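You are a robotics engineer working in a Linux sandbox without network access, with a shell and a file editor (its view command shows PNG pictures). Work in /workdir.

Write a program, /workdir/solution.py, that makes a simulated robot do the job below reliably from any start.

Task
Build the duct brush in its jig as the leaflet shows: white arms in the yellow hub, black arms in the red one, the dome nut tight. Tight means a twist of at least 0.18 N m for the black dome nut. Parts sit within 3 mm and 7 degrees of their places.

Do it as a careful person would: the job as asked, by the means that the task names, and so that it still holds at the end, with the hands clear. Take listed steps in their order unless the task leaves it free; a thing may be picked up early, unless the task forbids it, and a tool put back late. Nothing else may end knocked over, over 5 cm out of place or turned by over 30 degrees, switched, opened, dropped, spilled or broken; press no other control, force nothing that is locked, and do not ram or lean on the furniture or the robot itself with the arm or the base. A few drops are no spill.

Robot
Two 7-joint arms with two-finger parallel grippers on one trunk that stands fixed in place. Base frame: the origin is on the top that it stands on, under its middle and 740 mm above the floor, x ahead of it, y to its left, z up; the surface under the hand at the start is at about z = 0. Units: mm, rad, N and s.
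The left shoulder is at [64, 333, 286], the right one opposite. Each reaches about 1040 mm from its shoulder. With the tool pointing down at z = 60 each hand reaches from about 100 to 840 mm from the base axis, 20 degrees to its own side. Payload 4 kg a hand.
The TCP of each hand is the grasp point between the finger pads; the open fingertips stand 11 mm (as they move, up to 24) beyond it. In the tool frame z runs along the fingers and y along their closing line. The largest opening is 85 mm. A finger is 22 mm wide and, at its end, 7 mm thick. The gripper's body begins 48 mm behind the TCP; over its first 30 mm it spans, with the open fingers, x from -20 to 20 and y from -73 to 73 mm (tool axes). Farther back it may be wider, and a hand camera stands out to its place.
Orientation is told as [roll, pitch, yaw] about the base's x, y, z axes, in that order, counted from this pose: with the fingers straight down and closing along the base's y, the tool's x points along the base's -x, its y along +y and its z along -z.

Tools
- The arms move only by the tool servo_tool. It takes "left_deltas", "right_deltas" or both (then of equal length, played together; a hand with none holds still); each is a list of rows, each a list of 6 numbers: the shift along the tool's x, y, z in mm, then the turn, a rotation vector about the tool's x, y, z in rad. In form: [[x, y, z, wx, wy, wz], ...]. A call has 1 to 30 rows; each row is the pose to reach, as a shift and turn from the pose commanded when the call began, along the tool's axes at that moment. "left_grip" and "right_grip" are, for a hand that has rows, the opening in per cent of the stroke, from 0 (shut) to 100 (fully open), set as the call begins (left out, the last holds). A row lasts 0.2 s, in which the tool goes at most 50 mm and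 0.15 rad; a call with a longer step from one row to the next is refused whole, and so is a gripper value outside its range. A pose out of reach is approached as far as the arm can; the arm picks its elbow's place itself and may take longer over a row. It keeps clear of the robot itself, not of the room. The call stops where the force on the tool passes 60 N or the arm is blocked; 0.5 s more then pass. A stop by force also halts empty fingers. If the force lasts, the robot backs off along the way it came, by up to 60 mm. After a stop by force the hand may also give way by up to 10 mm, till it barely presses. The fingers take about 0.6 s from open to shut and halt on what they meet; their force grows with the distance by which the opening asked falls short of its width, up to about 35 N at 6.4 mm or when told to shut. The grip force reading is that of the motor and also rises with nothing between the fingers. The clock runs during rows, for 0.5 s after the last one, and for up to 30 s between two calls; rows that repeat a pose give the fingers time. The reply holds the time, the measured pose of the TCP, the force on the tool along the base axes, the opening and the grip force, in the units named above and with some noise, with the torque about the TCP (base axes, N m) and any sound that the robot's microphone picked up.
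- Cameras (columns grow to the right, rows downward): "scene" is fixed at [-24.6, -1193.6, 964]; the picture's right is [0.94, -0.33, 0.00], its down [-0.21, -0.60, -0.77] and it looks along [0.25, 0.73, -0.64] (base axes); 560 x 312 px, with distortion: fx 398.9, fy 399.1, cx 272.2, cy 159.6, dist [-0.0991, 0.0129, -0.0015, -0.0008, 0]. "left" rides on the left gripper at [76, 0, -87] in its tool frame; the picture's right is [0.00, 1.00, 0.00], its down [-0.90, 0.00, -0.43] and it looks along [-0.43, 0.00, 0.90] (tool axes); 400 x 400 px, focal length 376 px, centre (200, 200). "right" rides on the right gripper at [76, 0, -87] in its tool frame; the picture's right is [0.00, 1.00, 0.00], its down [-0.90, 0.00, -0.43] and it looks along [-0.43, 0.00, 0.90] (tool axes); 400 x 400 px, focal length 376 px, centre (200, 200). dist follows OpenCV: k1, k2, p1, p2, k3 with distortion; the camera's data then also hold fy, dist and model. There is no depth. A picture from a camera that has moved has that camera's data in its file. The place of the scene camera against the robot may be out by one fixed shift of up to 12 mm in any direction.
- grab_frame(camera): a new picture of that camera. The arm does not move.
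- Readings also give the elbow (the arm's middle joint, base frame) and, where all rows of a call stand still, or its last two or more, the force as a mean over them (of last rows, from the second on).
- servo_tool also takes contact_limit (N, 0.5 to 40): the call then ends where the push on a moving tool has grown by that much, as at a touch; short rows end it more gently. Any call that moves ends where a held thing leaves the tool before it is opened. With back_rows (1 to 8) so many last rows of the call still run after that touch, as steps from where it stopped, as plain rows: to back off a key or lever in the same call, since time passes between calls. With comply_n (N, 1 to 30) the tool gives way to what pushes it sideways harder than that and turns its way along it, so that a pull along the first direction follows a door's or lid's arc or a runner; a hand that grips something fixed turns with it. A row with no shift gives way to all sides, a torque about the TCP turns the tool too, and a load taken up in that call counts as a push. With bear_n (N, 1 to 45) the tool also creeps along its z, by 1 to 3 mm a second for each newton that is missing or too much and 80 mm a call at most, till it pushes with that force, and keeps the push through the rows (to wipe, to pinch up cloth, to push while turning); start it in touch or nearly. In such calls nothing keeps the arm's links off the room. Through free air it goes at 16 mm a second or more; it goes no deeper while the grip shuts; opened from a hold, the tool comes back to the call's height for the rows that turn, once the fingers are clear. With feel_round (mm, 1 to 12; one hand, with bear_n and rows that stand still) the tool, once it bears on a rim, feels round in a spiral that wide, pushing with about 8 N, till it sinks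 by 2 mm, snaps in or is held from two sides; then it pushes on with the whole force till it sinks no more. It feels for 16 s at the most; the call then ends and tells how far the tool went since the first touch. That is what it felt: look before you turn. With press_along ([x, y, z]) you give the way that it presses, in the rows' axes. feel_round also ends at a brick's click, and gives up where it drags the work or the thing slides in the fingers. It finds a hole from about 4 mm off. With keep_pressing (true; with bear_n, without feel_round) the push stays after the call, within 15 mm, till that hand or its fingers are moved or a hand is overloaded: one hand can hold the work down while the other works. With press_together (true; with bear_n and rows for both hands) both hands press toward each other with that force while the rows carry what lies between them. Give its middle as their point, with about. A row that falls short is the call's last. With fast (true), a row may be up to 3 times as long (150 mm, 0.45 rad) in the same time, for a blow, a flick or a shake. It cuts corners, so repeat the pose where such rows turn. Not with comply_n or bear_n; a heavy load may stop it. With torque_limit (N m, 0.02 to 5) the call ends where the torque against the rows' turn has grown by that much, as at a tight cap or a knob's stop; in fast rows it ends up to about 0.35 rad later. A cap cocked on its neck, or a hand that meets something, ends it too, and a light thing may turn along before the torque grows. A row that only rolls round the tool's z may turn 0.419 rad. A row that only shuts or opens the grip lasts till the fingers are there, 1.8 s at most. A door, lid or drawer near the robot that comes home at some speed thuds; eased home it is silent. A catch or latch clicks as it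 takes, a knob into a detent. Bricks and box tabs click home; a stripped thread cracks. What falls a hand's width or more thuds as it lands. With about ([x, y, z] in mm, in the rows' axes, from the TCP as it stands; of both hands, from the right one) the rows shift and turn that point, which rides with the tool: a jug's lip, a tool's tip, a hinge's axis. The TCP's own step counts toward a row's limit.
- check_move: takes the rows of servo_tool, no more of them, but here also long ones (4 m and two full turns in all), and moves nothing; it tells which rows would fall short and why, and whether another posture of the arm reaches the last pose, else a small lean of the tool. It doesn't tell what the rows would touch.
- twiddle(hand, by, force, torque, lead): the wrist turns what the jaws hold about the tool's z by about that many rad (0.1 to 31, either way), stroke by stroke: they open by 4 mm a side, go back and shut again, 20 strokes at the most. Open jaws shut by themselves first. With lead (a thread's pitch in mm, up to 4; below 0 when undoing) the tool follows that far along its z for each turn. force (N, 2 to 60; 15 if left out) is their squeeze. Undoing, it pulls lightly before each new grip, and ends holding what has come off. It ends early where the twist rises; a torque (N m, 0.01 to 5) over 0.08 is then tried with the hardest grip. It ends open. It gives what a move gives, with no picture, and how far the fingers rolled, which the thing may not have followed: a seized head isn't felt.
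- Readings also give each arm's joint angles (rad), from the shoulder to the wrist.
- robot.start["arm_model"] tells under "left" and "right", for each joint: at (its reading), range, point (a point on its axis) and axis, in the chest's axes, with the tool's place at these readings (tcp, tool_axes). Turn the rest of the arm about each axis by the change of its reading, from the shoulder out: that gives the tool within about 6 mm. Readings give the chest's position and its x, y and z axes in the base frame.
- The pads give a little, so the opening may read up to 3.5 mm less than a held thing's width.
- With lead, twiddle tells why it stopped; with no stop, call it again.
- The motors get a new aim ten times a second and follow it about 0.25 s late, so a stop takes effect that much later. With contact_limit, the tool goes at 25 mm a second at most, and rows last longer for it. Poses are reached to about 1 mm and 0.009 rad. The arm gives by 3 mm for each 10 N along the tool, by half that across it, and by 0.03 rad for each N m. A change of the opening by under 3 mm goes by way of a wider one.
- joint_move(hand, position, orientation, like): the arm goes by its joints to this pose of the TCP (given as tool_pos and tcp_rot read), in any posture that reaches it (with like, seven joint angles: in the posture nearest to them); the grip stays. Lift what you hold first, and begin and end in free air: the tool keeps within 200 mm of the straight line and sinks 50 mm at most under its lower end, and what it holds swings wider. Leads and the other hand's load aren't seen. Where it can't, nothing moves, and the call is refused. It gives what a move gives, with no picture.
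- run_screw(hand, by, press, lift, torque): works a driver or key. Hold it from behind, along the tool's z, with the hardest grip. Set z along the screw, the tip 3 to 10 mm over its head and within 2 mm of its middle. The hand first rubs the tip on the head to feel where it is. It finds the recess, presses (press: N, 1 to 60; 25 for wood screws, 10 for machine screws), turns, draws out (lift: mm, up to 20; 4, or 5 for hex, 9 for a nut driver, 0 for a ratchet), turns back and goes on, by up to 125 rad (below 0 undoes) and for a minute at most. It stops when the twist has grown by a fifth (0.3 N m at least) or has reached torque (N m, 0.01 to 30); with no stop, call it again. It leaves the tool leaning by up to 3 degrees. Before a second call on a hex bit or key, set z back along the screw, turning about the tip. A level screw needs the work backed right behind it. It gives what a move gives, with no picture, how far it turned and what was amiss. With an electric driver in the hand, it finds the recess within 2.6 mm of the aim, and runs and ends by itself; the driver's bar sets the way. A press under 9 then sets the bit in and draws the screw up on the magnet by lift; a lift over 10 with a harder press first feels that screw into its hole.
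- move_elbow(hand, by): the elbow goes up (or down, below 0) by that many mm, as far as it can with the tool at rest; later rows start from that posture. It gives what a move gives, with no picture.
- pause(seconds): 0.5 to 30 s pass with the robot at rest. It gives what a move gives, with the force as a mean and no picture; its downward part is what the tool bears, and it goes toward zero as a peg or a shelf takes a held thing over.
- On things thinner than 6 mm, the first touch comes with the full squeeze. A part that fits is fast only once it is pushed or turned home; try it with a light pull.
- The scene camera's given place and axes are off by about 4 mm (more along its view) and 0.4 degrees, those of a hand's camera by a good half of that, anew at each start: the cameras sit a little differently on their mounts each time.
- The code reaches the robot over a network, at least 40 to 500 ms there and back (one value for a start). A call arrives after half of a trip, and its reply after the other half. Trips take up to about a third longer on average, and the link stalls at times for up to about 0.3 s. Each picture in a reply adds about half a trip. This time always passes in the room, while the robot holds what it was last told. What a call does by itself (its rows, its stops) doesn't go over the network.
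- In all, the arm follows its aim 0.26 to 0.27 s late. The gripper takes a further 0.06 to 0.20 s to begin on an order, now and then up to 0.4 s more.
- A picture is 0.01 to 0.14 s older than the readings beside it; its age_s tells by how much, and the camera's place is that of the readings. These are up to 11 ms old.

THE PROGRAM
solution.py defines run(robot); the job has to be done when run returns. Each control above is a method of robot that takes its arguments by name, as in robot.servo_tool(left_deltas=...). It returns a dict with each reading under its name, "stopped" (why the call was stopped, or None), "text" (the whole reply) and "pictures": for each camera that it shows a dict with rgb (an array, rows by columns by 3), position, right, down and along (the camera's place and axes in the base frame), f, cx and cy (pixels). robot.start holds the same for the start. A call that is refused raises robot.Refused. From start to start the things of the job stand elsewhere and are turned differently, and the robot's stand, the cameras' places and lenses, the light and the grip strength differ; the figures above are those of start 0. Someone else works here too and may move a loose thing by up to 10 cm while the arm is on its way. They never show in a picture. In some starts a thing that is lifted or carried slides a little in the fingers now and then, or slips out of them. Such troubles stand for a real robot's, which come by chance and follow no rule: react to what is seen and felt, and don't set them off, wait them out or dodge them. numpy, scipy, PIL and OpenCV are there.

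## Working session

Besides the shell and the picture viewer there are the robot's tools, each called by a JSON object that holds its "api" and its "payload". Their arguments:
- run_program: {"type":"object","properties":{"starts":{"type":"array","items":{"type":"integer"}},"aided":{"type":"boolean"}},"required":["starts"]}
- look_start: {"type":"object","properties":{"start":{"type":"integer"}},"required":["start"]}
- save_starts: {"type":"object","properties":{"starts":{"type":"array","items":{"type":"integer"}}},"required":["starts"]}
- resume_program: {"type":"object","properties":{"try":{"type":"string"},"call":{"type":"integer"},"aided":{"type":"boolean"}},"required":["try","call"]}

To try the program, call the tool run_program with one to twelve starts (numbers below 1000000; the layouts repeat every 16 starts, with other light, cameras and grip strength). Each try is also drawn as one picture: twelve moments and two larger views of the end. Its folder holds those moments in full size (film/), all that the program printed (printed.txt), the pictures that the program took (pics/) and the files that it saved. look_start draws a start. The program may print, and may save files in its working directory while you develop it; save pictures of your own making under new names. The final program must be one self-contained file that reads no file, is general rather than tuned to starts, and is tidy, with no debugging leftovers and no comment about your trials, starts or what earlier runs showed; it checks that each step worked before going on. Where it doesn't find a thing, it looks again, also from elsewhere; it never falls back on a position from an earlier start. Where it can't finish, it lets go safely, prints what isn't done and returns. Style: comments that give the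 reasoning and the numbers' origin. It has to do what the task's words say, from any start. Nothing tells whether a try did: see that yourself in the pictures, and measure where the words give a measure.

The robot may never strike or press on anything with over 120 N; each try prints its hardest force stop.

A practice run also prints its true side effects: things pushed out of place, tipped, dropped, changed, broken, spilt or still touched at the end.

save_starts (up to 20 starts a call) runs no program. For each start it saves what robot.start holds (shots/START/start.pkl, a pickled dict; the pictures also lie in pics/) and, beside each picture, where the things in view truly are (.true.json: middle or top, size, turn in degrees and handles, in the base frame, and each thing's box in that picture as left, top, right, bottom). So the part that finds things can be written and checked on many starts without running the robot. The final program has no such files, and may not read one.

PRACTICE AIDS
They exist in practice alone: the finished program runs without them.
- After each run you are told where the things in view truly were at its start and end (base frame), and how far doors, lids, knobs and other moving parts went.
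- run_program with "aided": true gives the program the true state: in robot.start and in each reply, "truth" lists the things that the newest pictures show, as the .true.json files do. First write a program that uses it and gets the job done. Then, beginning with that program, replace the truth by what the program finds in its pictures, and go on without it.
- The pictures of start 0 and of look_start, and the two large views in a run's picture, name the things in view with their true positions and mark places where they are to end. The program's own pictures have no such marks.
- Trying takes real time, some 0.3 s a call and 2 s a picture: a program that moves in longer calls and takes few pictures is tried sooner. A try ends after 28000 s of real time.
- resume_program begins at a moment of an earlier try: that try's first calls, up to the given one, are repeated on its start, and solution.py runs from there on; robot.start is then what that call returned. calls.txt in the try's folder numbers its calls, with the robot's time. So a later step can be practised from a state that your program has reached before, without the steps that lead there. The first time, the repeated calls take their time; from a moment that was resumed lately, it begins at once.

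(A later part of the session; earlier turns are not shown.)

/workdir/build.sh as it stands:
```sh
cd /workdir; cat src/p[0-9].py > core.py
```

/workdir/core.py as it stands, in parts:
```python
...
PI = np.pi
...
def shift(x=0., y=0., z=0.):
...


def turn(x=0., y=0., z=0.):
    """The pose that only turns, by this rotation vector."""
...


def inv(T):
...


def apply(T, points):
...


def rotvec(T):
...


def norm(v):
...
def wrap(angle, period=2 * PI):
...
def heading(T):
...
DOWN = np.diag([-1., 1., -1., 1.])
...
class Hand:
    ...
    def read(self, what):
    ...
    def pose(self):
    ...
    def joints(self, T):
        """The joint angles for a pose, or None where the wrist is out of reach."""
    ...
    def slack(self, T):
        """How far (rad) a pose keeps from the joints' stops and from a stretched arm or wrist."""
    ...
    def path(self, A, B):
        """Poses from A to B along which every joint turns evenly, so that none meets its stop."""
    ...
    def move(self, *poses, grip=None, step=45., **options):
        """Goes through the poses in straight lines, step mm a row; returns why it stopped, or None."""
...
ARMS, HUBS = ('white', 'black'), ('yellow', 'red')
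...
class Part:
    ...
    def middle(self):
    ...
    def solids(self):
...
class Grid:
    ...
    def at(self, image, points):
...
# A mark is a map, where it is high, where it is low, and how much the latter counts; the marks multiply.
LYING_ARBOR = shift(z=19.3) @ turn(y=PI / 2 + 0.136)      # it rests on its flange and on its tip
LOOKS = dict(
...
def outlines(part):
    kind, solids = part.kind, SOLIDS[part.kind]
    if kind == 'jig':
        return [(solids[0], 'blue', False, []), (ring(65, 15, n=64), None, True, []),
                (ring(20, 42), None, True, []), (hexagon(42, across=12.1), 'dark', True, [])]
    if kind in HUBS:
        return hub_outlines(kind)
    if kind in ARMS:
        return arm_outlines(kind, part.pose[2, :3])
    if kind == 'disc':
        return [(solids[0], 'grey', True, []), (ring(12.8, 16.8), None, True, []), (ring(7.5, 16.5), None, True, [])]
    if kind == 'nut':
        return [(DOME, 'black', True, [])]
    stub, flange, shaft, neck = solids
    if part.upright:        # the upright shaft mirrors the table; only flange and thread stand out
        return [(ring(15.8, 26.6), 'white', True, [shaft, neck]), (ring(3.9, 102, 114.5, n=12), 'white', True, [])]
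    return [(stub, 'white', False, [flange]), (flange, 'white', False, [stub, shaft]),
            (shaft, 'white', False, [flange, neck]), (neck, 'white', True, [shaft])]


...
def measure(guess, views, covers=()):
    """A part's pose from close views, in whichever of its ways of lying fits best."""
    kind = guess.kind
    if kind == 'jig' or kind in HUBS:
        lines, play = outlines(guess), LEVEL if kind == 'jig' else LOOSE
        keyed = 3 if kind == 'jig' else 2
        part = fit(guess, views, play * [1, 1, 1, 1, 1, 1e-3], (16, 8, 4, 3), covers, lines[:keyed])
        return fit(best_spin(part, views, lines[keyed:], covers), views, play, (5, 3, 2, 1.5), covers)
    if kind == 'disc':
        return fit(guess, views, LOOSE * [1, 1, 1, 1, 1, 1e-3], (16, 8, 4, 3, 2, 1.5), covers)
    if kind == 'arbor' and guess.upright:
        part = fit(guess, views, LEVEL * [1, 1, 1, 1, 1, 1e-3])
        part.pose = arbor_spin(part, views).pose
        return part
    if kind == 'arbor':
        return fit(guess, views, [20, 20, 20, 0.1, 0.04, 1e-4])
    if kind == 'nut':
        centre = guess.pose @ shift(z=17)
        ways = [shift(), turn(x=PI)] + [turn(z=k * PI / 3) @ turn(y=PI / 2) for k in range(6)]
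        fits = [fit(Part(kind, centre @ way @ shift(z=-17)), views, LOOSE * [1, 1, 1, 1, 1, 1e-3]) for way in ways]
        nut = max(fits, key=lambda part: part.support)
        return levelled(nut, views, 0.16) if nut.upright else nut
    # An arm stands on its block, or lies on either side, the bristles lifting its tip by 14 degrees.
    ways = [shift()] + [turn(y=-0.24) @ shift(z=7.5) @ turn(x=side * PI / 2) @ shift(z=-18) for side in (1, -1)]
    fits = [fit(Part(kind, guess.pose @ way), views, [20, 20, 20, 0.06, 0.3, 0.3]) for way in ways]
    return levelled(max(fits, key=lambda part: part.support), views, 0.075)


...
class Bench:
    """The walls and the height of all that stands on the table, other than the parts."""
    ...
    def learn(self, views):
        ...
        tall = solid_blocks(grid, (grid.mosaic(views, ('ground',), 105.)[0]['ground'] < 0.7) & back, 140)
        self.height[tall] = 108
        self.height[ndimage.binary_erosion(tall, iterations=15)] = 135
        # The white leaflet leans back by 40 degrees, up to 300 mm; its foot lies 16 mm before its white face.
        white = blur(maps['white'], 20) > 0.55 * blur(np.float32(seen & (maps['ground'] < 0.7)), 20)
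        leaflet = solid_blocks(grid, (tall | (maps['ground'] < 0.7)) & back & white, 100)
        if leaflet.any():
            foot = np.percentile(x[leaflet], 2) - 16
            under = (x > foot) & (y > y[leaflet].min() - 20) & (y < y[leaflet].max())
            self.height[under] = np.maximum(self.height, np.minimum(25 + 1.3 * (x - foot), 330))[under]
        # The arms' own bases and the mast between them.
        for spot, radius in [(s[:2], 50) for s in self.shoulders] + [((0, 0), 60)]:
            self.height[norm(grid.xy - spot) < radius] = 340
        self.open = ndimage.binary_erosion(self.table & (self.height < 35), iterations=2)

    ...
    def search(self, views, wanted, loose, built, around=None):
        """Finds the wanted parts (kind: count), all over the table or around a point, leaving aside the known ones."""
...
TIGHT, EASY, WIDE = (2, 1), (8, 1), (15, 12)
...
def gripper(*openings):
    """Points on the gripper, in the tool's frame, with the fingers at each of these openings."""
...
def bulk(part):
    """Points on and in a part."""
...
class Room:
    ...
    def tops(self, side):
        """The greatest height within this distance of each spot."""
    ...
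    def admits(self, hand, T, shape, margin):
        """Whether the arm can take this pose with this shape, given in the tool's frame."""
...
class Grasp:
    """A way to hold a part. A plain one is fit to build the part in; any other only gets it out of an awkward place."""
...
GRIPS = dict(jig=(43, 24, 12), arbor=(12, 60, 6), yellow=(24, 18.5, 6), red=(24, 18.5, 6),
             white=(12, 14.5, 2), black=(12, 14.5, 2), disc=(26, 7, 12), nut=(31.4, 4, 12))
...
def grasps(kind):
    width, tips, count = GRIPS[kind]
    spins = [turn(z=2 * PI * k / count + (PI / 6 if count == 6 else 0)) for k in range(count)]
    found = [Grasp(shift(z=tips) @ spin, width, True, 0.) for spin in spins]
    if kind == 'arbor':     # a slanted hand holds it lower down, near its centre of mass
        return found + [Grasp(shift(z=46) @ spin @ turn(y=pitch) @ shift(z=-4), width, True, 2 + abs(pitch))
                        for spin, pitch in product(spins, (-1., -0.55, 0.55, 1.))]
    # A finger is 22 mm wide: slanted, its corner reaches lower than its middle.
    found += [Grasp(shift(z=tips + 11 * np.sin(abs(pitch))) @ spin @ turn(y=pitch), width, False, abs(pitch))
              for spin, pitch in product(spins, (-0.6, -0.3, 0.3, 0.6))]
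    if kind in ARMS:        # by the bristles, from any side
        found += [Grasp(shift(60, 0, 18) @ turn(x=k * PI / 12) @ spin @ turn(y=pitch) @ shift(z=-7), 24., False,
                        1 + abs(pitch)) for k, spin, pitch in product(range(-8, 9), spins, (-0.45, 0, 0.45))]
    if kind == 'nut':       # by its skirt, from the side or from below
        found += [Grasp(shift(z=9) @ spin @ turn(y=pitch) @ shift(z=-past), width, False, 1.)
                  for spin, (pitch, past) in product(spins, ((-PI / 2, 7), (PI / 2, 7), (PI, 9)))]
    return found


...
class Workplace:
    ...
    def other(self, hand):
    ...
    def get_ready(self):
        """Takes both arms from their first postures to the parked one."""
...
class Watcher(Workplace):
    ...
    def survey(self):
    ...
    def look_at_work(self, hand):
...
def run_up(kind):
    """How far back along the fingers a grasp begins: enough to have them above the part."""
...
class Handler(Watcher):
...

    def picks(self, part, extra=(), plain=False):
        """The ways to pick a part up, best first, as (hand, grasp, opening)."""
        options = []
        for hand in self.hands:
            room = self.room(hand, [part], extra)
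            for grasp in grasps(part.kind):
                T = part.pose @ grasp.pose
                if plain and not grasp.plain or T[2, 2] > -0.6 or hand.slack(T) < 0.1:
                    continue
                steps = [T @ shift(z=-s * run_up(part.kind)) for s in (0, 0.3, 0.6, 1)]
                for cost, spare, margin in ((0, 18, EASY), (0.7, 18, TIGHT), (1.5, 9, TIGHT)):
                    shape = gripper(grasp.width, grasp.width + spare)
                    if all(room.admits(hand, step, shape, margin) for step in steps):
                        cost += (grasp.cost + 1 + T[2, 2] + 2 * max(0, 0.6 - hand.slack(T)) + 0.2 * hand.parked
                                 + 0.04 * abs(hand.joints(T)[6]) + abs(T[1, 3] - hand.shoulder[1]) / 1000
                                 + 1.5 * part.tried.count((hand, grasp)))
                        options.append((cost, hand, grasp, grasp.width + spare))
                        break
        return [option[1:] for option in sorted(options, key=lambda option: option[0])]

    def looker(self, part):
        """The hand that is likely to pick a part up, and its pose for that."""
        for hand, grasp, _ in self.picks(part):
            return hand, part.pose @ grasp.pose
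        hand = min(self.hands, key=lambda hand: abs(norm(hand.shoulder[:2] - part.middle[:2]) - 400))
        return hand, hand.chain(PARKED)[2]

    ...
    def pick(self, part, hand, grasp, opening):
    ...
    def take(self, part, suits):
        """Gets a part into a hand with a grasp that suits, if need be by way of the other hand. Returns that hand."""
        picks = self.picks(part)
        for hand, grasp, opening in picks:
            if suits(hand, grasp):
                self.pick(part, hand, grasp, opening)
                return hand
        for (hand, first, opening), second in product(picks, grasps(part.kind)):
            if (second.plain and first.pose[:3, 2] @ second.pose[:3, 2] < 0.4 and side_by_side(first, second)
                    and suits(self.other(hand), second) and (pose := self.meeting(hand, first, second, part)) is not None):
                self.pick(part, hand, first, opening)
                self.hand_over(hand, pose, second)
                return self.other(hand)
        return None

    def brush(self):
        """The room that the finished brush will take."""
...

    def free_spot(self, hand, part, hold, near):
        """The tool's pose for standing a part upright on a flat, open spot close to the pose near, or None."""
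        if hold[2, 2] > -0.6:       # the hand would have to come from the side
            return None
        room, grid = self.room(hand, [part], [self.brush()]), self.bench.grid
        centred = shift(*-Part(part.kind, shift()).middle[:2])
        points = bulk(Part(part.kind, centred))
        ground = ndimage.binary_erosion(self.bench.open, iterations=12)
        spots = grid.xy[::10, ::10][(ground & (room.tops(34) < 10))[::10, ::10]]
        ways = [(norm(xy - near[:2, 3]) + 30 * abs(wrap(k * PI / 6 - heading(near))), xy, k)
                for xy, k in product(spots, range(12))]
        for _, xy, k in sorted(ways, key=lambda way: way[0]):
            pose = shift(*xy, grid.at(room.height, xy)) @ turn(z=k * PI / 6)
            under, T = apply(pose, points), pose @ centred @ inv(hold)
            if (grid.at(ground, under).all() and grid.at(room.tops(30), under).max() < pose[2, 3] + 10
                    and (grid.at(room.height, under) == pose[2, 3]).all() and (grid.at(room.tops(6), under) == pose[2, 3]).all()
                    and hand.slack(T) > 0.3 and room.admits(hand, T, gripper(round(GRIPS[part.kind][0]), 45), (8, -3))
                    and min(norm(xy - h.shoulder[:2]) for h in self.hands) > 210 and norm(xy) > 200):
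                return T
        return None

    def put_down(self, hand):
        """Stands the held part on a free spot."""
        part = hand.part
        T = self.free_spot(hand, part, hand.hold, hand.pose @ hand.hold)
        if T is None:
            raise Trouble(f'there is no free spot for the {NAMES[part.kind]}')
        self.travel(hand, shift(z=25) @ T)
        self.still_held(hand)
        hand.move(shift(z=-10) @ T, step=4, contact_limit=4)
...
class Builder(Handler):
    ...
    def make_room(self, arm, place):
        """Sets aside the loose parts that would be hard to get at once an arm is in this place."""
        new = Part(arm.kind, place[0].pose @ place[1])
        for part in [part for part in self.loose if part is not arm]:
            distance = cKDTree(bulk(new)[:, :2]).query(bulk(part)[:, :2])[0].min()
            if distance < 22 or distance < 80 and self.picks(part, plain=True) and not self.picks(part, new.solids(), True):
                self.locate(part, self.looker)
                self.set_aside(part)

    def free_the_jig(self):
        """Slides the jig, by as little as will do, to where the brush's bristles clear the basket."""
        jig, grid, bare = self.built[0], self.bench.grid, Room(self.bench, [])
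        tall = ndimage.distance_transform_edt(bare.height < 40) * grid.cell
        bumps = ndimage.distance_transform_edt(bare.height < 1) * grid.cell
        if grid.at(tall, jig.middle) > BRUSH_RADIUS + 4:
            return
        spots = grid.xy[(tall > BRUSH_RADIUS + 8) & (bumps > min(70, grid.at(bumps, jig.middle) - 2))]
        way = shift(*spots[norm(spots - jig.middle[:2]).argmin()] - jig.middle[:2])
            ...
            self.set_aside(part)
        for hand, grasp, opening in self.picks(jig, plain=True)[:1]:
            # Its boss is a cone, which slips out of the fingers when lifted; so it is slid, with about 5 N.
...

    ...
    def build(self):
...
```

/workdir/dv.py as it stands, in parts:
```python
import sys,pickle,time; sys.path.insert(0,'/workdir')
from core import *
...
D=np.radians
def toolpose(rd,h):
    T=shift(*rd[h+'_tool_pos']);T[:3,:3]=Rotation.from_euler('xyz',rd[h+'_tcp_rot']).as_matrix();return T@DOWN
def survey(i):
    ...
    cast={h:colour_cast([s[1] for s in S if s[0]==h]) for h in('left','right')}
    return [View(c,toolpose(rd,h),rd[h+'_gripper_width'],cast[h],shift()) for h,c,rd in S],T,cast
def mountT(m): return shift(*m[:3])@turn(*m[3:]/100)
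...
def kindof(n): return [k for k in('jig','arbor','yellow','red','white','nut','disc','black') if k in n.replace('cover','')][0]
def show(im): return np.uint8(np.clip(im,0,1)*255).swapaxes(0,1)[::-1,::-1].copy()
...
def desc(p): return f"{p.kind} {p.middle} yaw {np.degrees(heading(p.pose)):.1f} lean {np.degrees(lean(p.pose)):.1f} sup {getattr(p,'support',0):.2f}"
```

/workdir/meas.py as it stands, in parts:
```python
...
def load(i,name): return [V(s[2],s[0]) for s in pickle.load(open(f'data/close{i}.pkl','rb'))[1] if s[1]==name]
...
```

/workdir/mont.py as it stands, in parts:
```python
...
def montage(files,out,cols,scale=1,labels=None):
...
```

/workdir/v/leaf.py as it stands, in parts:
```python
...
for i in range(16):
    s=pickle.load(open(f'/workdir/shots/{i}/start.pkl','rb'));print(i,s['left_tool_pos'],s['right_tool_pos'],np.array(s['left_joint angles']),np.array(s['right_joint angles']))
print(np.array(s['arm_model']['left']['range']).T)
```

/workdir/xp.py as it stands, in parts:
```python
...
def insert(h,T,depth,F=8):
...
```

```bash
cd /workdir; cat > v/prep.py <<'E'
import sys; sys.path.insert(0,'/workdir')
from dv import *
out=[]
for i in range(16):
    V,T,_=survey(i)
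    M=pickle.load(open('/workdir/data/mounts.pkl','rb'))
    B=Bench([np.array([64,333]),np.array([64,-333])]);B.learn(V)
    P=B.search(V,dict(jig=1,yellow=1,red=1,disc=1,white=6,black=6,arbor=1,nut=1),[],[])
    for t in T:
        c=[p for p in P if p.kind==kindof(t['name'])];p=min(c,key=lambda p:norm(p.middle[:2]-t['centre'][:2]))
        if p.kind in ARMS and t['tilt']>60:p.pose=p.pose@turn(y=-0.24)@shift(z=7.5)@turn(x=PI/2)@shift(z=-18)
        if p.kind=='nut' and t['tilt']>120:p.pose=p.pose@shift(z=34.5)@turn(x=D(t['tilt']))
        if p.upright and p.kind not in ARMS:p.pose=p.pose@turn(z=D(t['yaw']))
        p.pose=shift(*np.array(t['centre'])-p.middle)@p.pose
        if p.kind in ARMS and p.upright:p.pose[2,3]=t['centre'][2]-15
    out.append((B.height,B.table,B.open,B.walls,[(p.kind,p.pose) for p in P]));print(i,len(P),end='; ',flush=True)
pickle.dump(out,open('data/worlds.pkl','wb'))
montage([show(np.dstack([np.sqrt(o[0]/340)]*3)+o[2][...,None]*[0,.15,0]) for o in out],'v/a.png',4,.4)
E
cat > v/plan.py <<'E'
import sys; sys.path.insert(0,'/workdir')
from dv import *
import core,traceback
W=pickle.load(open('data/worlds.pkl','rb'))
class Fake:
    class Refused(Exception):pass
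    def __init__(s,i): s.start=pickle.load(open(f'shots/{i}/start.pkl','rb'));s.rows=0;s.calls=0
    def setp(s,h,T):
        return {h+'_tool_pos':T[:3,3],h+'_tcp_rot':Rotation.from_matrix((T@DOWN)[:3,:3]).as_euler('xyz'),h+'_joint angles':np.zeros(7),'stopped':None}
    def servo_tool(s,**k):
        h=[h for h in s.b.hands if h.name+'_deltas' in k][0];r=k[h.name+'_deltas'];s.rows+=len(r);s.calls+=1
        o=s.setp(h.name,h.aim@shift(*r[-1][:3])@turn(*r[-1][3:]))
        if h.name+'_grip' in k:o[h.name+'_gripper_width']=max(k[h.name+'_grip']*.85,s.w)
        return o
    def joint_move(s,hand,position,orientation,like):
        T=shift(*position);T[:3,:3]=Rotation.from_euler('xyz',orientation).as_matrix();return s.setp(hand,T@DOWN)
def fakefit(part,*a,**k):
    p=Part(part.kind,part.pose);p.support=1;return p
core.fit=fakefit;core.measure=fakefit
class B(Builder):
    def snap(s,h):
        class V:tool=h.pose
        return V
    def first_survey(s):
        b=s.bench;b.height,b.table,b.open,b.walls,P=W[s.i];P=[Part(*p) for p in P]
        s.built=[p for p in P if p.kind=='jig'];s.loose=[p for p in P if p.kind!='jig']
        b.search=lambda views,wanted,loose,built,around:[Part(s.cur.kind,s.cur.pose)]
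    def locate(s,p,l):s.cur=p;Builder.locate(s,p,l)
    def find_work(s,h):s.look_at_work(h);log.append('JIG->%s'%s.built[0].middle[:2].round())
    def close_on(s,h,T,p,g):
        s.link.robot.w=g.width;Builder.close_on(h,T,p,g)
        log.append(h.name[0].upper()+p.kind[:3]+('' if g.cost==0 else '*%.1f'%g.cost))
    def put_down(s,h):
        p=h.part;Builder.put_down(s,h);p.pose=shift(z=10)@p.pose;log.append('>aside%s'%p.middle[:2].round())
    def seat(s,h,T):h.move(T)
    def tighten(s,h,T):h.move(T)
    def persist(s,step,*a):return step(*a)
for i in map(int,sys.argv[1:]) if sys.argv[1:] else range(16):
    log=[];r=Fake(i);r.w=0;b=B(r);b.i=i;r.b=b;t=time.process_time()
    try:b.build()
    except Trouble as e:log.append('FAIL %s'%e+str([l.name for l in traceback.extract_tb(e.__traceback__)]))
    print(i,'cpu %.0f sim %.0f'%(time.process_time()-t,r.rows*.2+r.calls*.9),' '.join(log).replace('. ',',').replace('.]',']'),flush=True)
E
python v/prep.py; python v/plan.py
```

```text
0 18; 1 18; 2 18; 3 18; 4 18; 5 18; 6 18; 7 18; 8 18; 9 18; 10 18; 11 18; 12 18; 13 18; 14 18; 15 18; 0 cpu 12 sim 523 Rarb Ryel Rwhi*1.0 Lwhi Lwhi*1.4 >aside[340,160] Rwhi Rwhi Rwhi Lwhi Lbla >aside[520,120] Lwhi Rred*0.6 >aside[ 120,-540] Rred*0.6 >aside[ 120,-540] Rred*0.6 >aside[ 120,-540] FAIL no hand can take the red hub to its place['<module>', 'build', 'persist', 'add', 'fetch']
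1 cpu 13 sim 425 Larb Lyel*0.6 >aside[280,320] Ryel Rwhi*1.0 Lwhi Rwhi Lwhi*0.3 >aside[440,300] Lwhi*0.3 >aside[400,300] Rwhi Lwhi*0.3 >aside[360,380] Lwhi*0.6 >aside[320,400] Lwhi*0.6 >aside[280,420] FAIL no hand can take the white arm to its place['<module>', 'build', 'persist', 'add', 'fetch']
2 cpu 23 sim 855 Larb Ryel Rwhi*0.6 >aside[ 400,-380] Rwhi Rwhi Rwhi Lwhi Lbla >aside[440, -0] Rwhi Lbla >aside[ 320,-320] Lbla >aside[360, 40] Lwhi Lred*0.3 >aside[360,200] Rred Lbla >aside[420,180] Lbla Lbla Lbla Lbla Lbla FAIL no hand can get at the black arm['<module>', 'build', 'persist', 'add', 'fetch', 'set_aside']
3 cpu 7 sim 275 Larb Ryel Lwhi Rwhi Rwhi*1.0 >aside[580, 40] Rwhi*1.0 >aside[600, 40] Lwhi*1.0 >aside[640, 40] FAIL no hand can take the white arm to its place['<module>', 'build', 'persist', 'add', 'fetch']
4 cpu 1 sim 36 Ljig JIG->[ 378,-178] FAIL no hand can get at the arbor['<module>', 'build', 'persist', 'add', 'fetch', 'set_aside']
5 cpu 3 sim 116 Larb Lyel*0.6 >aside[300,400] Lyel*0.6 >aside[300,400] Lyel*0.6 >aside[300,400] FAIL no hand can take the yellow hub to its place['<module>', 'build', 'persist', 'add', 'fetch']
6 cpu 3 sim 133 Larb*2.5 Lyel*0.3 >aside[220,520] Lyel*0.3 >aside[220,520] Lyel*0.3 >aside[220,520] FAIL no hand can take the yellow hub to its place['<module>', 'build', 'persist', 'add', 'fetch']
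7 cpu 3 sim 147 Rjig JIG->[382, 28] Rarb Lyel*0.3 >aside[320,460] Lyel*0.3 >aside[320,460] Lyel*0.3 >aside[320,460] FAIL no hand can take the yellow hub to its place['<module>', 'build', 'persist', 'add', 'fetch']
8 cpu 15 sim 681 Ljig JIG->[ 376,-110] Rarb Ryel Rwhi Rwhi Rwhi Rwhi >aside[260,240] Rwhi Lbla >aside[ 180,-120] Lwhi Lbla >aside[ 300,-320] Lwhi Rred*0.3 >aside[ 360,-580] Rred Lbla Lbla FAIL no hand can get at the black arm['<module>', 'build', 'persist', 'add', 'fetch', 'set_aside']
9 cpu 3 sim 138 Larb*2.5 Lyel*0.6 >aside[260,500] Lyel*0.6 >aside[260,500] Lyel*0.6 >aside[260,500] FAIL no hand can take the yellow hub to its place['<module>', 'build', 'persist', 'add', 'fetch']
10 cpu 4 sim 149 Rjig JIG->[376, 38] Larb Lyel*0.6 >aside[280,400] Lyel*0.6 >aside[280,400] Lyel*0.6 >aside[280,400] FAIL no hand can take the yellow hub to its place['<module>', 'build', 'persist', 'add', 'fetch']
11 cpu 20 sim 884 Rarb Ryel*0.3 >aside[ 380,-520] Ryel Rwhi*1.4 >aside[460,220] Rwhi Rwhi Lwhi*0.6 >aside[280,340] Rwhi Lwhi*1.0 >aside[580,200] Lwhi*1.0 >aside[560,220] Lwhi Lnut*0.3 >aside[380,220] Lwhi Lbla*0.3 >aside[ 160,-140] Lwhi Lred Lbla Lbla Lbla Lbla Lbla Lbla*1.0 >aside[ 440,-260] Lbla*1.0 >aside[ 440,-260] Lbla*1.0 >aside[ 440,-260] FAIL no hand can take the black arm to its place['<module>', 'build', 'persist', 'add', 'fetch']
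12 cpu 4 sim 235 Rarb Lyel Lwhi Rwhi Rwhi FAIL no hand can get at the black arm['<module>', 'build', 'persist', 'add', 'make_room', 'set_aside']
13 cpu 9 sim 520 Larb Ryel Rwhi*0.6 >aside[460, 80] Rwhi Rwhi Rwhi Rwhi Rbla*0.3 >aside[ 380,-420] Lwhi*1.0 >aside[540,200] Lwhi Lwhi Rred FAIL no hand can get at the black arm['<module>', 'build', 'persist', 'add', 'fetch', 'set_aside']
14 cpu 5 sim 257 Larb Lyel Lwhi Rwhi Lwhi*0.6 >aside[280,380] Lwhi*0.6 >aside[280,380] Lwhi*0.6 >aside[280,380] FAIL no hand can take the white arm to its place['<module>', 'build', 'persist', 'add', 'fetch']
15 cpu 11 sim 468 Ljig JIG->[ 378,-122] Larb Ryel Lwhi Lwhi Lwhi Lwhi Lbla >aside[ 180,-160] Lwhi Lwhi Rred*0.3 >aside[ 280,-500] Rred*0.3 >aside[ 280,-500] Rred*0.3 >aside[ 280,-500] FAIL no hand can take the red hub to its place['<module>', 'build', 'persist', 'add', 'fetch']
```

View /workdir/v/a.png

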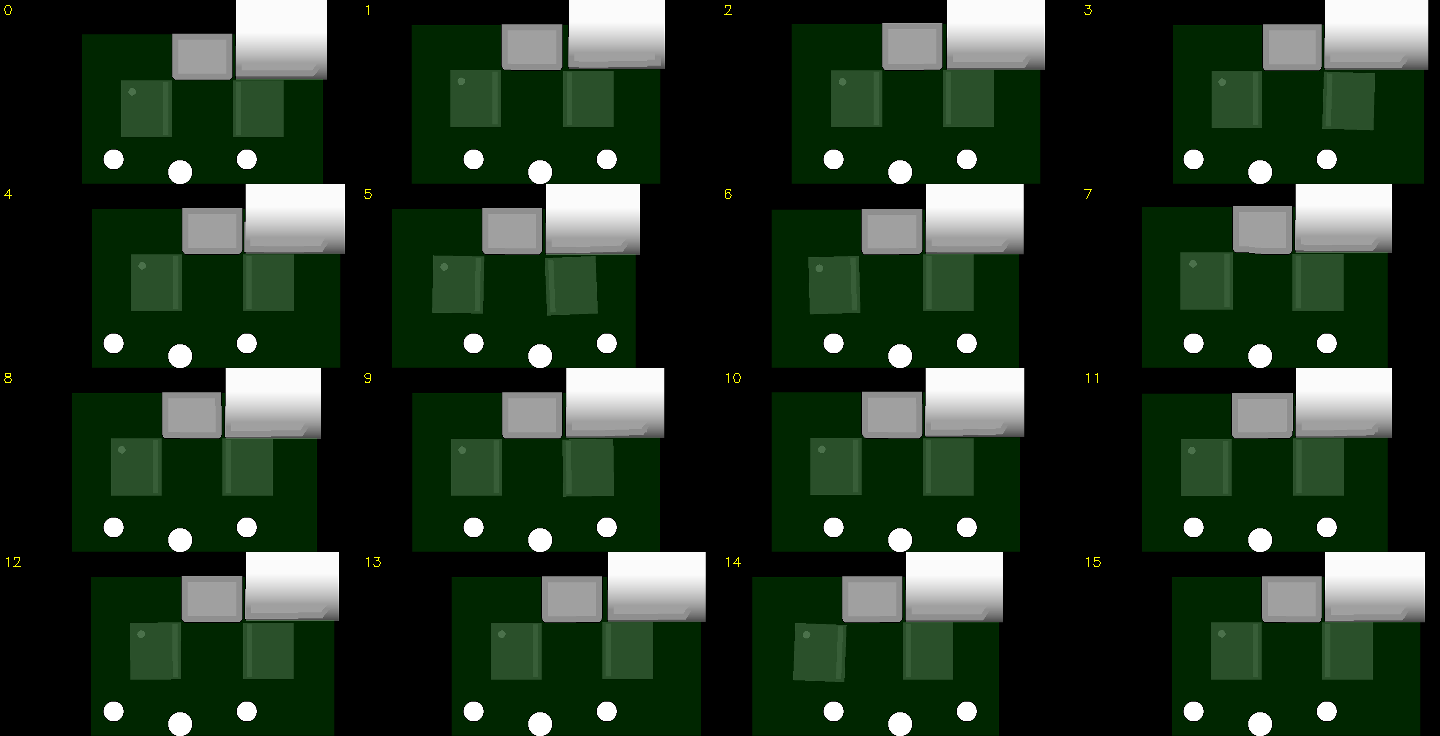

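```bash
cd /workdir; cat > ed.py <<'E'
def sub(n,a,b):
    f=f'/workdir/src/p{n}.py';s=open(f).read();assert s.count(a)==1,(f,s.count(a),a);open(f,'w').write(s.replace(a,b))
def cut(n,a,z,b):
    """replace from the start of a up to the start of z"""
    f=f'/workdir/src/p{n}.py';s=open(f).read();assert s.count(a)==1,(f,s.count(a),a);i=s.index(a);j=s.index(z,i+1) if z else len(s);open(f,'w').write(s[:i]+b+s[j:])
E
python - <<'E'
from ed import *
sub(3,"np.maximum(self.height, np.minimum(25 + 1.3 * (x - foot), 330))[under]","np.minimum(25 + 1.3 * (x[under] - foot), 330)")
sub(3,"(y > y[leaflet].min() - 20) & (y < y[leaflet].max())","(y > y[leaflet].min() - 20) & (y < y[leaflet].max() + 4)")
sub(2,"turn(y=PI / 2 + 0.136)      # it","turn(y=PI / 2 + 0.136) @ turn(z=PI / 2)      # it")
sub(3,"[20, 20, 20, 0.1, 0.04, 1e-4]","[20, 20, 20, 0.04, 0.1, 1e-4]")
cut(4,"        found += [Grasp(shift(60, 0, 18)","    if kind == 'nut'","""        found += [Grasp(shift(60, 0, 18) @ turn(x=k * PI / 24) @ spin @ turn(y=pitch) @ shift(z=-past), 24., False,
                        1.7 + abs(pitch) - past / 10)
                  for k, spin, pitch, past in product(range(-17, 18), spins, (-0.5, 0, 0.5), (7, 3))]
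""")
cut(6,"    def picks(self","    def looker",'''    def rooms(self, without=(), extra=()):
        return {hand: self.room(hand, without, extra) for hand in self.hands}

    @staticmethod
    def picks(part, rooms, plain):
        """The plain or the other ways to pick a part up, best first, as (hand, grasp, opening)."""
        options = []
        for (hand, room), grasp in product(rooms.items(), grasps(part.kind)):
            T = part.pose @ grasp.pose
            if grasp.plain != plain or T[2, 2] > -0.6 or hand.slack(T) < 0.1:
                continue
            steps = [T @ shift(z=-s * run_up(part.kind)) for s in (0, 0.3, 0.6, 1)]
            for cost, spare, margin in ((0, 18, EASY), (0.7, 18, TIGHT), (1.5, 9, TIGHT)):
                shape = gripper(grasp.width, grasp.width + spare)
                if all(room.admits(hand, step, shape, margin) for step in steps):
                    cost += (grasp.cost + 3 * (1 + T[2, 2]) + 2 * max(0, 0.5 - hand.slack(T)) + 0.2 * hand.parked
                             + 0.04 * abs(hand.joints(T)[6]) + abs(T[1, 3] - hand.shoulder[1]) / 1000
                             + 1.5 * part.tried.count((hand, grasp)))
                    options.append((cost, hand, grasp, grasp.width + spare))
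                    break
        return [option[1:] for option in sorted(options, key=lambda option: option[0])]

''')
sub(6,"        for hand, grasp, _ in self.picks(part):\n","        rooms = self.rooms([part])\n        for hand, grasp, _ in self.picks(part, rooms, True) or self.picks(part, rooms, False):\n")
cut(6,"        picks = self.picks(part)\n","        for (hand, first","""        rooms, picks = self.rooms([part]), []
        for plain in (True, False):
            picks += self.picks(part, rooms, plain)
            for hand, grasp, opening in picks:
                if grasp.plain == plain and suits(hand, grasp):
                    self.pick(part, hand, grasp, opening)
                    return hand
""")
cut(6,"    def free_spot(","    def put_down",'''    def free_spot(self, hand, part, hold, near):
        """The tool's pose for standing a part on a flat, open spot close to the pose near, or None.

        There it can be picked up with a plain grasp, even once the brush is finished.
        """
        if hold[2, 2] > -0.6:       # the hand would have to come from the side
            return None
        rooms, grid = self.rooms([part], [self.brush()]), self.bench.grid
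        room, centred = rooms[hand], shift(*-Part(part.kind, shift()).middle[:2])
        ground = ndimage.binary_erosion(self.bench.open, iterations=12)
        spots = grid.xy[::10, ::10][(ground & (room.tops(34) < 10))[::10, ::10]]
        ways = [(norm(xy - near[:2, 3]) + 30 * abs(wrap(k * PI / 6 - heading(near))), xy, k)
                for xy, k in product(spots, range(12))]
        for _, xy, k in sorted(ways, key=lambda way: way[0]):
            level = grid.at(room.height, xy)
            there = Part(part.kind, shift(*xy, level) @ turn(z=k * PI / 6) @ centred)
            T = there.pose @ inv(hold)
            if hand.slack(T) < 0.25:
                continue
            under = bulk(there)
            if (grid.at(ground, under).all() and grid.at(room.tops(30), under).max() < level + 10
                    and grid.at(room.height, under).min() == level == grid.at(room.tops(6), under).max()
                    and room.admits(hand, T, gripper(round(GRIPS[part.kind][0]), 45), (8, -3))
                    and all(any(taker.slack(there.pose @ grasp.pose) > 0.25 and grasp.pose[0, 0] * way > 0
                                for taker, grasp, _ in self.picks(there, rooms, True)) for way in (1, -1))):
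                return T
        return None

''')
sub(7,"""            if distance < 22 or distance < 80 and self.picks(part, plain=True) and not self.picks(part, new.solids(), True):
""","""            if distance < 22 or distance < 80 and not self.picks(part, self.rooms([part], new.solids()), True):
""")
sub(7,"self.picks(jig, plain=True)[:1]","self.picks(jig, self.rooms([jig]), True)[:1]")
E
sh build.sh; python v/prep.py; python v/plan.py
```

```text
0 18; 1 18; 2 18; 3 18; 4 18; 5 18; 6 18; 7 18; 8 18; 9 18; 10 18; 11 18; 12 18; 13 18; 14 18; 15 18; 0 cpu 23 sim 1033 Larb Ryel Rwhi*1.0 Lwhi Lwhi*1.0 >aside[340,160] Rwhi Rwhi Rwhi Lwhi Lbla >aside[  40,-180] Lwhi Rred*0.6 >aside[ 320,-640] Rred Lbla Lbla >aside[  40,-180] Lbla Lbla*0.3 >aside[  40,-160] Lbla Rbla*0.6 >aside[ 260,-340] Lbla Rbla Rbla Rdis Rnut
1 cpu 25 sim 1026 Larb Lyel*0.3 >aside[280,320] Ryel Rwhi*1.0 Lwhi Rwhi Lwhi >aside[460,300] Lwhi Lwhi*0.3 >aside[340,340] Rwhi Lwhi*0.6 >aside[280,300] Rwhi Rbla >aside[160, 40] Lwhi Lred Rbla Lbla Rbla Lbla Lbla Lbla Rdis Lnut*0.3 >aside[420,540] Lnut
2 cpu 19 sim 959 Larb Ryel Rwhi*0.6 >aside[180, 80] Rwhi Rwhi Rwhi Lwhi Lbla >aside[440, -0] Rwhi Lbla >aside[  60,-160] Lbla >aside[ 300,-340] Lwhi Lred*0.3 >aside[340,200] Rred Lbla >aside[320, 60] Rbla Lbla Lbla Lbla Lbla Rbla Rdis Rnut
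3 cpu 29 sim 932 Larb Ryel Rbla*1.0 >aside[400,100] Lwhi Rwhi Rwhi*1.0 >aside[580, 60] Lwhi Lwhi Lwhi Lbla >aside[ 160,-200] Rwhi Rred Lbla Rbla*0.3 >aside[ 340,-660] Rbla Rbla Rbla*0.6 >aside[ 100,-120] Lbla Rbla Rbla*0.3 >aside[ 300,-640] Rbla Rdis Lnut
4 cpu 1 sim 36 Ljig JIG->[ 378,-178] FAIL no hand can get at the arbor['<module>', 'build', 'persist', 'add', 'fetch', 'set_aside']
5 cpu 26 sim 1021 Larb Lyel*0.3 >aside[420,600] Lyel Rwhi Rwhi Lwhi*1.0 Rwhi Rbla*1.0 >aside[ 420,-140] Lwhi Lwhi*1.5 >aside[440,380] Lwhi Lbla >aside[ 280,-120] Rbla >aside[180,100] Lwhi Lred Rbla Rbla Lbla Lbla Rbla Lbla Rdis*0.3 >aside[ 380,-220] Ldis Lnut
6 cpu 17 sim 760 Larb*2.5 Lyel*0.3 >aside[580,480] Lyel Lwhi Rwhi Lwhi*0.3 >aside[340,320] Rwhi Lwhi Lwhi Rbla >aside[340,280] Lwhi Lred Lbla Lbla Lbla Rbla Lbla Lbla*0.3 FAIL the left hand has no clear way['<module>', 'build', 'persist', 'add', 'fetch', 'set_aside', 'put_down', 'put_down', 'travel', 'steer', 'route']
7 cpu 25 sim 1032 Rjig JIG->[382, 28] Rarb Lyel*0.3 >aside[580,400] Lyel Rwhi Rwhi Lwhi Rwhi Rwhi*0.3 >aside[280,320] Rwhi Rbla >aside[180, 20] Lwhi Rred*0.6 >aside[ 280,-320] Lred Lbla Rbla Rbla*1.4 Lbla Lbla Rbla*1.0 >aside[100, 80] Rbla Lbla Rdis Lnut
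8 cpu 15 sim 766 Ljig JIG->[ 376,-110] Rarb Ryel Rwhi Rwhi Rwhi Rwhi >aside[180,220] Rwhi Lbla >aside[200,-80] Lwhi Lbla >aside[ 180,-180] Lwhi Rred*0.3 >aside[ 400,-540] Rred Lbla Lbla Rbla Lbla FAIL no hand can get at the black arm['<module>', 'build', 'persist', 'add', 'fetch', 'set_aside']
9 cpu 22 sim 1028 Larb*2.5 Lyel*0.3 >aside[280,320] Ryel Rwhi*1.4 >aside[320,300] Rwhi Lwhi*1.0 Rwhi Lwhi Lwhi*0.6 >aside[280,300] Rwhi Rbla*1.4 >aside[ 460,-220] Lwhi Lbla >aside[160,-40] Lwhi*1.5 Rwhi Lred*0.3 >aside[ 280,-320] Lred Lbla Lbla Lbla Lbla Lbla Lbla Rdis Lnut
10 cpu 13 sim 926 Rjig JIG->[376, 38] Larb Lyel*0.3 >aside[280,320] Ryel Rwhi Rwhi Rwhi Lwhi Rwhi >aside[160,200] Rwhi Lwhi Lred*0.3 >aside[  20,-160] Lred Lbla Lbla Lbla Lbla Lbla Lbla Rdis Lnut
11 cpu 24 sim 944 Rarb Lyel*0.3 >aside[500,480] Lyel Lwhi*1.0 >aside[460,240] Lwhi Rwhi Lnut*0.3 >aside[360,220] Lwhi*0.6 >aside[280,340] Rwhi Lwhi*1.0 >aside[560,240] Lwhi Lwhi Lbla >aside[ 160,-140] Lwhi Lred Lbla Lbla Lbla Lbla Rbla Rbla Rdis Rnut
12 cpu 7 sim 263 Rarb Lyel Lwhi Rwhi Rbla*0.3 >aside[ 440,-460] Rwhi FAIL no hand can get at the black arm['<module>', 'build', 'persist', 'add', 'make_room', 'set_aside']
13 cpu 27 sim 1055 Larb Ryel Rwhi*0.6 >aside[460, 80] Rwhi Rwhi Rwhi Lbla*1.0 >aside[ 100,-180] Lwhi Rbla*1.0 >aside[ 440,-460] Lwhi*1.0 >aside[540,200] Lwhi Rbla >aside[ 360,-620] Rbla*1.0 >aside[ 460,-680] Lwhi Rred Lbla Lbla Rbla Rbla*0.6 >aside[ 380,-520] Rbla Rbla Rbla Rdis*0.3 >aside[ 420,-620] Rdis Rnut
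14 cpu 18 sim 859 Larb Lyel Lwhi Rwhi Rwhi*1.0 >aside[120,180] Rwhi Lwhi Lwhi Lwhi*0.6 >aside[300,360] Rwhi Lred Lbla Lbla Lbla Lbla Lbla Rbla*1.0 >aside[ 420,-120] Rbla Rdis Lnut
15 cpu 24 sim 947 Ljig JIG->[ 378,-122] Larb Ryel Lwhi Lwhi Lwhi Rwhi Lbla >aside[ 240,-280] Lwhi Lbla*0.3 >aside[ 180,-200] Lwhi Rred*0.3 >aside[ 320,-640] Rred Lbla Lbla Rbla Rbla Rbla*1.0 >aside[ 400,-500] Rbla Rbla*0.6 >aside[ 260,-660] Rbla Rdis Rnut
```

```bash
cd /workdir; python - <<'E'
from ed import *
sub(6,"ground = ndimage.binary_erosion(self.bench.open, iterations=12)","ground = ndimage.binary_erosion(self.bench.open, iterations=12) & (grid.xy[..., 0] > 130)")
s=open('v/plan.py').read()
s=s.replace("    except Trouble as e:log","""    except Trouble as e:
        p=b.cur;print('  cur',desc(p),p.pose[:3,3],'walls',b.bench.walls,[(h.name,h.aim[:3,3]) for h in b.hands]);rooms=b.rooms([p])
        for pl in(True,False):print('  picks',[(h.name,round(g.cost,1),o) for h,g,o in b.picks(p,rooms,pl)][:8])
        for h,room in rooms.items():
          R=[]
          for g in grasps(p.kind):
            T=p.pose@g.pose
            if T[2,2]<-.6 and h.slack(T)>0:
                P=apply(T,gripper(g.width,g.width+9));d=P[:,2]-room.grid.at(room.tops(2),P);R.append((round(d.min(),1),round(h.slack(T),2),g.plain,round(np.degrees(np.arccos(-T[2,2]))),P[d.argmin()].round().tolist()))
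          print('  ',h.name,*sorted(R)[::-1][:4],sep='\\n      ')
        log""")
open('v/plan.py','w').write(s)
E
sh build.sh; python v/plan.py 4 6 8 12 | sed 's/np.float64//g'
```

```text
  cur arbor [538. 317.  11.] yaw 154.0 lean 97.8 sup 0.00 [513.03 265.8   18.8 ] walls [(742.0), -2000.0, (446.0)] [('left', array([565.03, 317.  ,  91.16])), ('right', array([ 533.88, -287.4 ,  684.06]))]
  picks []
  picks []
  
      left
      ((2.4), (0.72), True, 40, [524.0, 318.0, 2.0])
      ((2.4), (0.27), True, 40, [530.0, 315.0, 2.0])
  
      right
4 cpu 1 sim 36 Ljig JIG->[ 378,-178] FAIL no hand can get at the arbor['<module>', 'build', 'persist', 'add', 'fetch', 'set_aside']
  cur black [ 169.   -344.     14.75] yaw -135.0 lean 0.0 sup 0.00 [ 196.58 -316.42    0.  ] walls [(738.0), -2000.0, (648.0)] [('left', array([ 201.7 , -311.3 ,   66.16])), ('right', array([ 535.75, -287.7 ,  683.81]))]
  picks []
  picks [('left', 0.6, 30), ('right', 0.6, 30), ('left', 0.6, 30), ('left', 0.3, 30), ('right', 1.9, 42.0), ('right', 1.9, 42.0), ('right', 1.4, 33.0), ('right', 1.4, 33.0)]
  
      left
      ((14.5), (0.63), False, 17, [208.0, -313.0, 14.0])
      ((14.5), (0.57), False, 34, [207.0, -314.0, 14.0])
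      ((14.5), (0.57), False, 34, [199.0, -306.0, 14.0])
      ((-664.9), (0.63), False, 17, [140.0, -305.0, 135.0])
  
      right
      ((14.5), (0.21), False, 34, [207.0, -314.0, 14.0])
      ((4.8), (0.06), False, 32, [175.0, -368.0, 5.0])
      ((4.8), (0.06), False, 32, [175.0, -368.0, 5.0])
      ((4.2), (0.03), False, 30, [175.0, -365.0, 4.0])
6 cpu 18 sim 760 Larb*2.5 Lyel*0.3 >aside[580,480] Lyel Lwhi Rwhi Lwhi*0.3 >aside[340,320] Rwhi Lwhi Lwhi Rbla >aside[340,280] Lwhi Lred Lbla Lbla Lbla Rbla Lbla Lbla*0.3 FAIL the left hand has no clear way['<module>', 'build', 'persist', 'add', 'fetch', 'set_aside', 'put_down', 'put_down', 'travel', 'steer', 'route']
  cur black [ 204.   -403.     14.75] yaw -90.0 lean 0.0 sup 0.00 [ 204. -364.    0.] walls [(740.0), -2000.0, (546.0)] [('left', array([535.2 , 287.55, 683.98])), ('right', array([ 295.3 , -404.  ,  141.43]))]
  picks []
  picks []
  
      left
      ((0.6), (0.21), False, 29, [223.0, -416.0, 10.0])
      ((0.6), (0.15), False, 29, [223.0, -416.0, 10.0])
      ((-1.8), (0.31), False, 30, [226.0, -415.0, 8.0])
      ((-1.8), (0.31), False, 30, [226.0, -415.0, 8.0])
  
      right
      ((5.3), (0.06), False, 34, [221.0, -373.0, 15.0])
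      ((4.8), (0.05), False, 32, [183.0, -433.0, 5.0])
      ((4.8), (0.05), False, 32, [183.0, -433.0, 5.0])
      ((3.1), (0.09), False, 30, [224.0, -432.0, 13.0])
8 cpu 15 sim 766 Ljig JIG->[ 376,-110] Rarb Ryel Rwhi Rwhi Rwhi Rwhi >aside[180,220] Rwhi Lbla >aside[200,-80] Lwhi Lbla >aside[ 180,-180] Lwhi Rred*0.3 >aside[ 400,-540] Rred Lbla Lbla Rbla Lbla FAIL no hand can get at the black arm['<module>', 'build', 'persist', 'add', 'fetch', 'set_aside']
  cur black [ 483.   -151.     14.75] yaw -85.0 lean 0.0 sup 0.00 [ 479.6  -112.15    0.  ] walls [(742.0), -2000.0, (452.0)] [('left', array([538.83, 286.76, 683.89])), ('right', array([ 495.53, -144.81,  171.24]))]
  picks []
  picks []
  
      left
      ((-3.8), (0.07), False, 52, [474.0, -181.0, -4.0])
      ((-27.8), (0.53), False, 38, [402.0, -165.0, 35.0])
      ((-27.8), (0.12), False, 38, [402.0, -176.0, 35.0])
      ((-31.0), (0.53), False, 38, [404.0, -165.0, 32.0])
  
      right
      ((-27.8), (0.07), False, 38, [402.0, -165.0, 35.0])
      ((-27.8), (0.07), False, 38, [402.0, -176.0, 35.0])
      ((-31.0), (0.08), False, 38, [405.0, -176.0, 32.0])
      ((-31.0), (0.08), False, 38, [404.0, -165.0, 32.0])
12 cpu 7 sim 263 Rarb Lyel Lwhi Rwhi Rbla*0.3 >aside[ 440,-460] Rwhi FAIL no hand can get at the black arm['<module>', 'build', 'persist', 'add', 'make_room', 'set_aside']
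```

```bash
cd /workdir; cat > solution.py <<'E'
import sys,pickle; sys.path.insert(0,'/workdir')
from core import *
def run(robot):
    b=Builder(robot);b.get_ready();rng=np.random.default_rng(int(abs(robot.start['left_tool_pos'][1])));R=[]
    while len(R)<700:
        h=b.hands[rng.integers(2)];m=rng.integers(3)
        c=[h.shoulder[:2],b.other(h).shoulder[:2],np.zeros(2)][m];a=rng.uniform(-1.7,1.7);r=rng.uniform(70,260)
        T=shift(*c+r*np.array([np.cos(a),np.sin(a)]),rng.uniform(35,130))@turn(z=rng.uniform(-PI,PI))@turn(y=rng.uniform(0,.9)*(rng.random()<.75))@turn(z=rng.uniform(-PI,PI))@DOWN
        U=shift(z=120)@T
        if h.slack(T)<0 or h.slack(U)<0:continue
        P=h.path(h.aim,U);P=P[::-1][::max(1,len(P)//12+1)][::-1]+[T];B=inv(h.aim)
        try:a=robot.check_move(**{h.name+'_deltas':[[float(v) for v in(*(B@X)[:3,3],*rotvec(B@X))] for X in P]})
        except robot.Refused as e:print('ref',str(e)[:80]);continue
        R.append((h.name,T,len(P),a['text']))
    pickle.dump((robot.start,R),open('cm.pkl','wb'));print('done')
E
```

```text
(no output)
```

{"api": "run_program", "payload": {"starts": [1,5]}}

```text
start 1: the program ran to its end; ended at 203 s after 704 calls; force stops 0; side effects: none; picture: runs/013_start1/film.png
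truly, at the start (base frame, mm): round jig middle [355.0, 24.0, 21.0], turned -60.0 degrees; hexagon arbor middle [596.0, 284.0, 58.0], turned 51.0 degrees; yellow hub middle [284.0, 393.0, 23.0], turned -90.0 degrees; white brush arm middle [471.0, 291.0, 24.0], turned -11.0 degrees; white brush arm middle [173.0, 341.0, 15.0], turned -130.0 degrees; white brush arm middle [164.0, 210.0, 15.0], turned 92.0 degrees; white brush arm middle [544.0, 394.0, 17.0], turned -11.0 degrees; white brush arm middle [396.0, 370.0, 24.0], turned -12.0 degrees; white brush arm middle [266.0, 166.0, 16.0], turned 177.0 degrees; red hub middle [284.0, -313.0, 23.0], turned -90.0 degrees; black brush arm middle [256.0, -185.0, 24.0], turned -90.0 degrees; black brush arm middle [203.0, -2.0, 15.0], turned -89.0 degrees; black brush arm middle [344.0, -185.0, 24.0], turned -90.0 degrees; black brush arm middle [161.0, -176.0, 15.0], turned -150.0 degrees; black brush arm middle [432.0, -185.0, 24.0], turned -90.0 degrees; black brush arm middle [479.0, -219.0, 24.0], turned -101.0 degrees
truly, at the end (base frame, mm): round jig middle [355.0, 24.0, 21.0], turned -60.0 degrees; hexagon arbor middle [596.0, 284.0, 58.0], turned 51.0 degrees; yellow hub middle [284.0, 393.0, 23.0], turned -90.0 degrees; white brush arm middle [471.0, 291.0, 24.0], turned -11.0 degrees; white brush arm middle [173.0, 341.0, 15.0], turned -130.0 degrees; white brush arm middle [164.0, 210.0, 15.0], turned 92.0 degrees; white brush arm middle [544.0, 394.0, 17.0], turned -11.0 degrees; white brush arm middle [396.0, 370.0, 24.0], turned -12.0 degrees; white brush arm middle [266.0, 166.0, 16.0], turned 177.0 degrees; red hub middle [284.0, -313.0, 23.0], turned -90.0 degrees; black brush arm middle [256.0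, -185.0, 24.0], turned -90.0 degrees; black brush arm middle [203.0, -2.0, 15.0], turned -89.0 degrees; black brush arm middle [344.0, -185.0, 24.0], turned -90.0 degrees; black brush arm middle [161.0, -176.0, 15.0], turned -150.0 degrees; black brush arm middle [432.0, -185.0, 24.0], turned -90.0 degrees; black brush arm middle [479.0, -219.0, 24.0], turned -101.0 degrees
done

start 5: the program ran to its end; ended at 74 s after 704 calls; force stops 0; side effects: none; picture: runs/013_start5/film.png
truly, at the start (base frame, mm): round jig middle [379.0, 144.0, 21.0], turned 94.0 degrees; hexagon arbor middle [386.0, 630.0, 58.0], turned 96.0 degrees; yellow hub middle [298.0, 392.0, 23.0], turned 18.0 degrees; white brush arm middle [312.0, 276.0, 15.0], turned 175.0 degrees; white brush arm middle [313.0, 617.0, 15.0], turned 98.0 degrees; white brush arm middle [413.0, 397.0, 24.0], turned -115.0 degrees; white brush arm middle [187.0, 388.0, 15.0], turned 92.0 degrees; white brush arm middle [424.0, 271.0, 15.0], turned 2.0 degrees; white brush arm middle [528.0, 350.0, 16.0], turned 89.0 degrees; red hub middle [170.0, -161.0, 19.0], turned 120.0 degrees; black brush arm middle [217.0, 105.0, 15.0], turned 161.0 degrees; black brush arm middle [274.0, 35.0, 15.0], turned 174.0 degrees; black brush arm middle [426.0, -221.0, 24.0], turned -4.0 degrees; black brush arm middle [131.0, -28.0, 15.0], turned -164.0 degrees; black brush arm middle [444.0, -72.0, 24.0], turned 153.0 degrees; black brush arm middle [449.0, 22.0, 15.0], turned 169.0 degrees
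truly, at the end (base frame, mm): round jig middle [379.0, 144.0, 21.0], turned 94.0 degrees; hexagon arbor middle [386.0, 630.0, 58.0], turned 96.0 degrees; yellow hub middle [298.0, 392.0, 23.0], turned 18.0 degrees; white brush arm middle [312.0, 276.0, 15.0], turned 175.0 degrees; white brush arm middle [313.0, 617.0, 15.0], turned 98.0 degrees; white brush arm middle [413.0, 397.0, 24.0], turned -115.0 degrees; white brush arm middle [187.0, 388.0, 15.0], turned 92.0 degrees; white brush arm middle [424.0, 271.0, 15.0], turned 2.0 degrees; white brush arm middle [528.0, 350.0, 16.0], turned 89.0 degrees; red hub middle [170.0, -161.0, 19.0], turned 120.0 degrees; black brush arm middle [217.0, 105.0, 15.0], turned 161.0 degrees; black brush arm middle [274.0, 35.0, 15.0], turned 174.0 degrees; black brush arm middle [426.0, -221.0, 24.0], turned -4.0 degrees; black brush arm middle [131.0, -28.0, 15.0], turned -164.0 degrees; black brush arm middle [444.0, -72.0, 24.0], turned 153.0 degrees; black brush arm middle [449.0, 22.0, 15.0], turned 169.0 degrees
done
```

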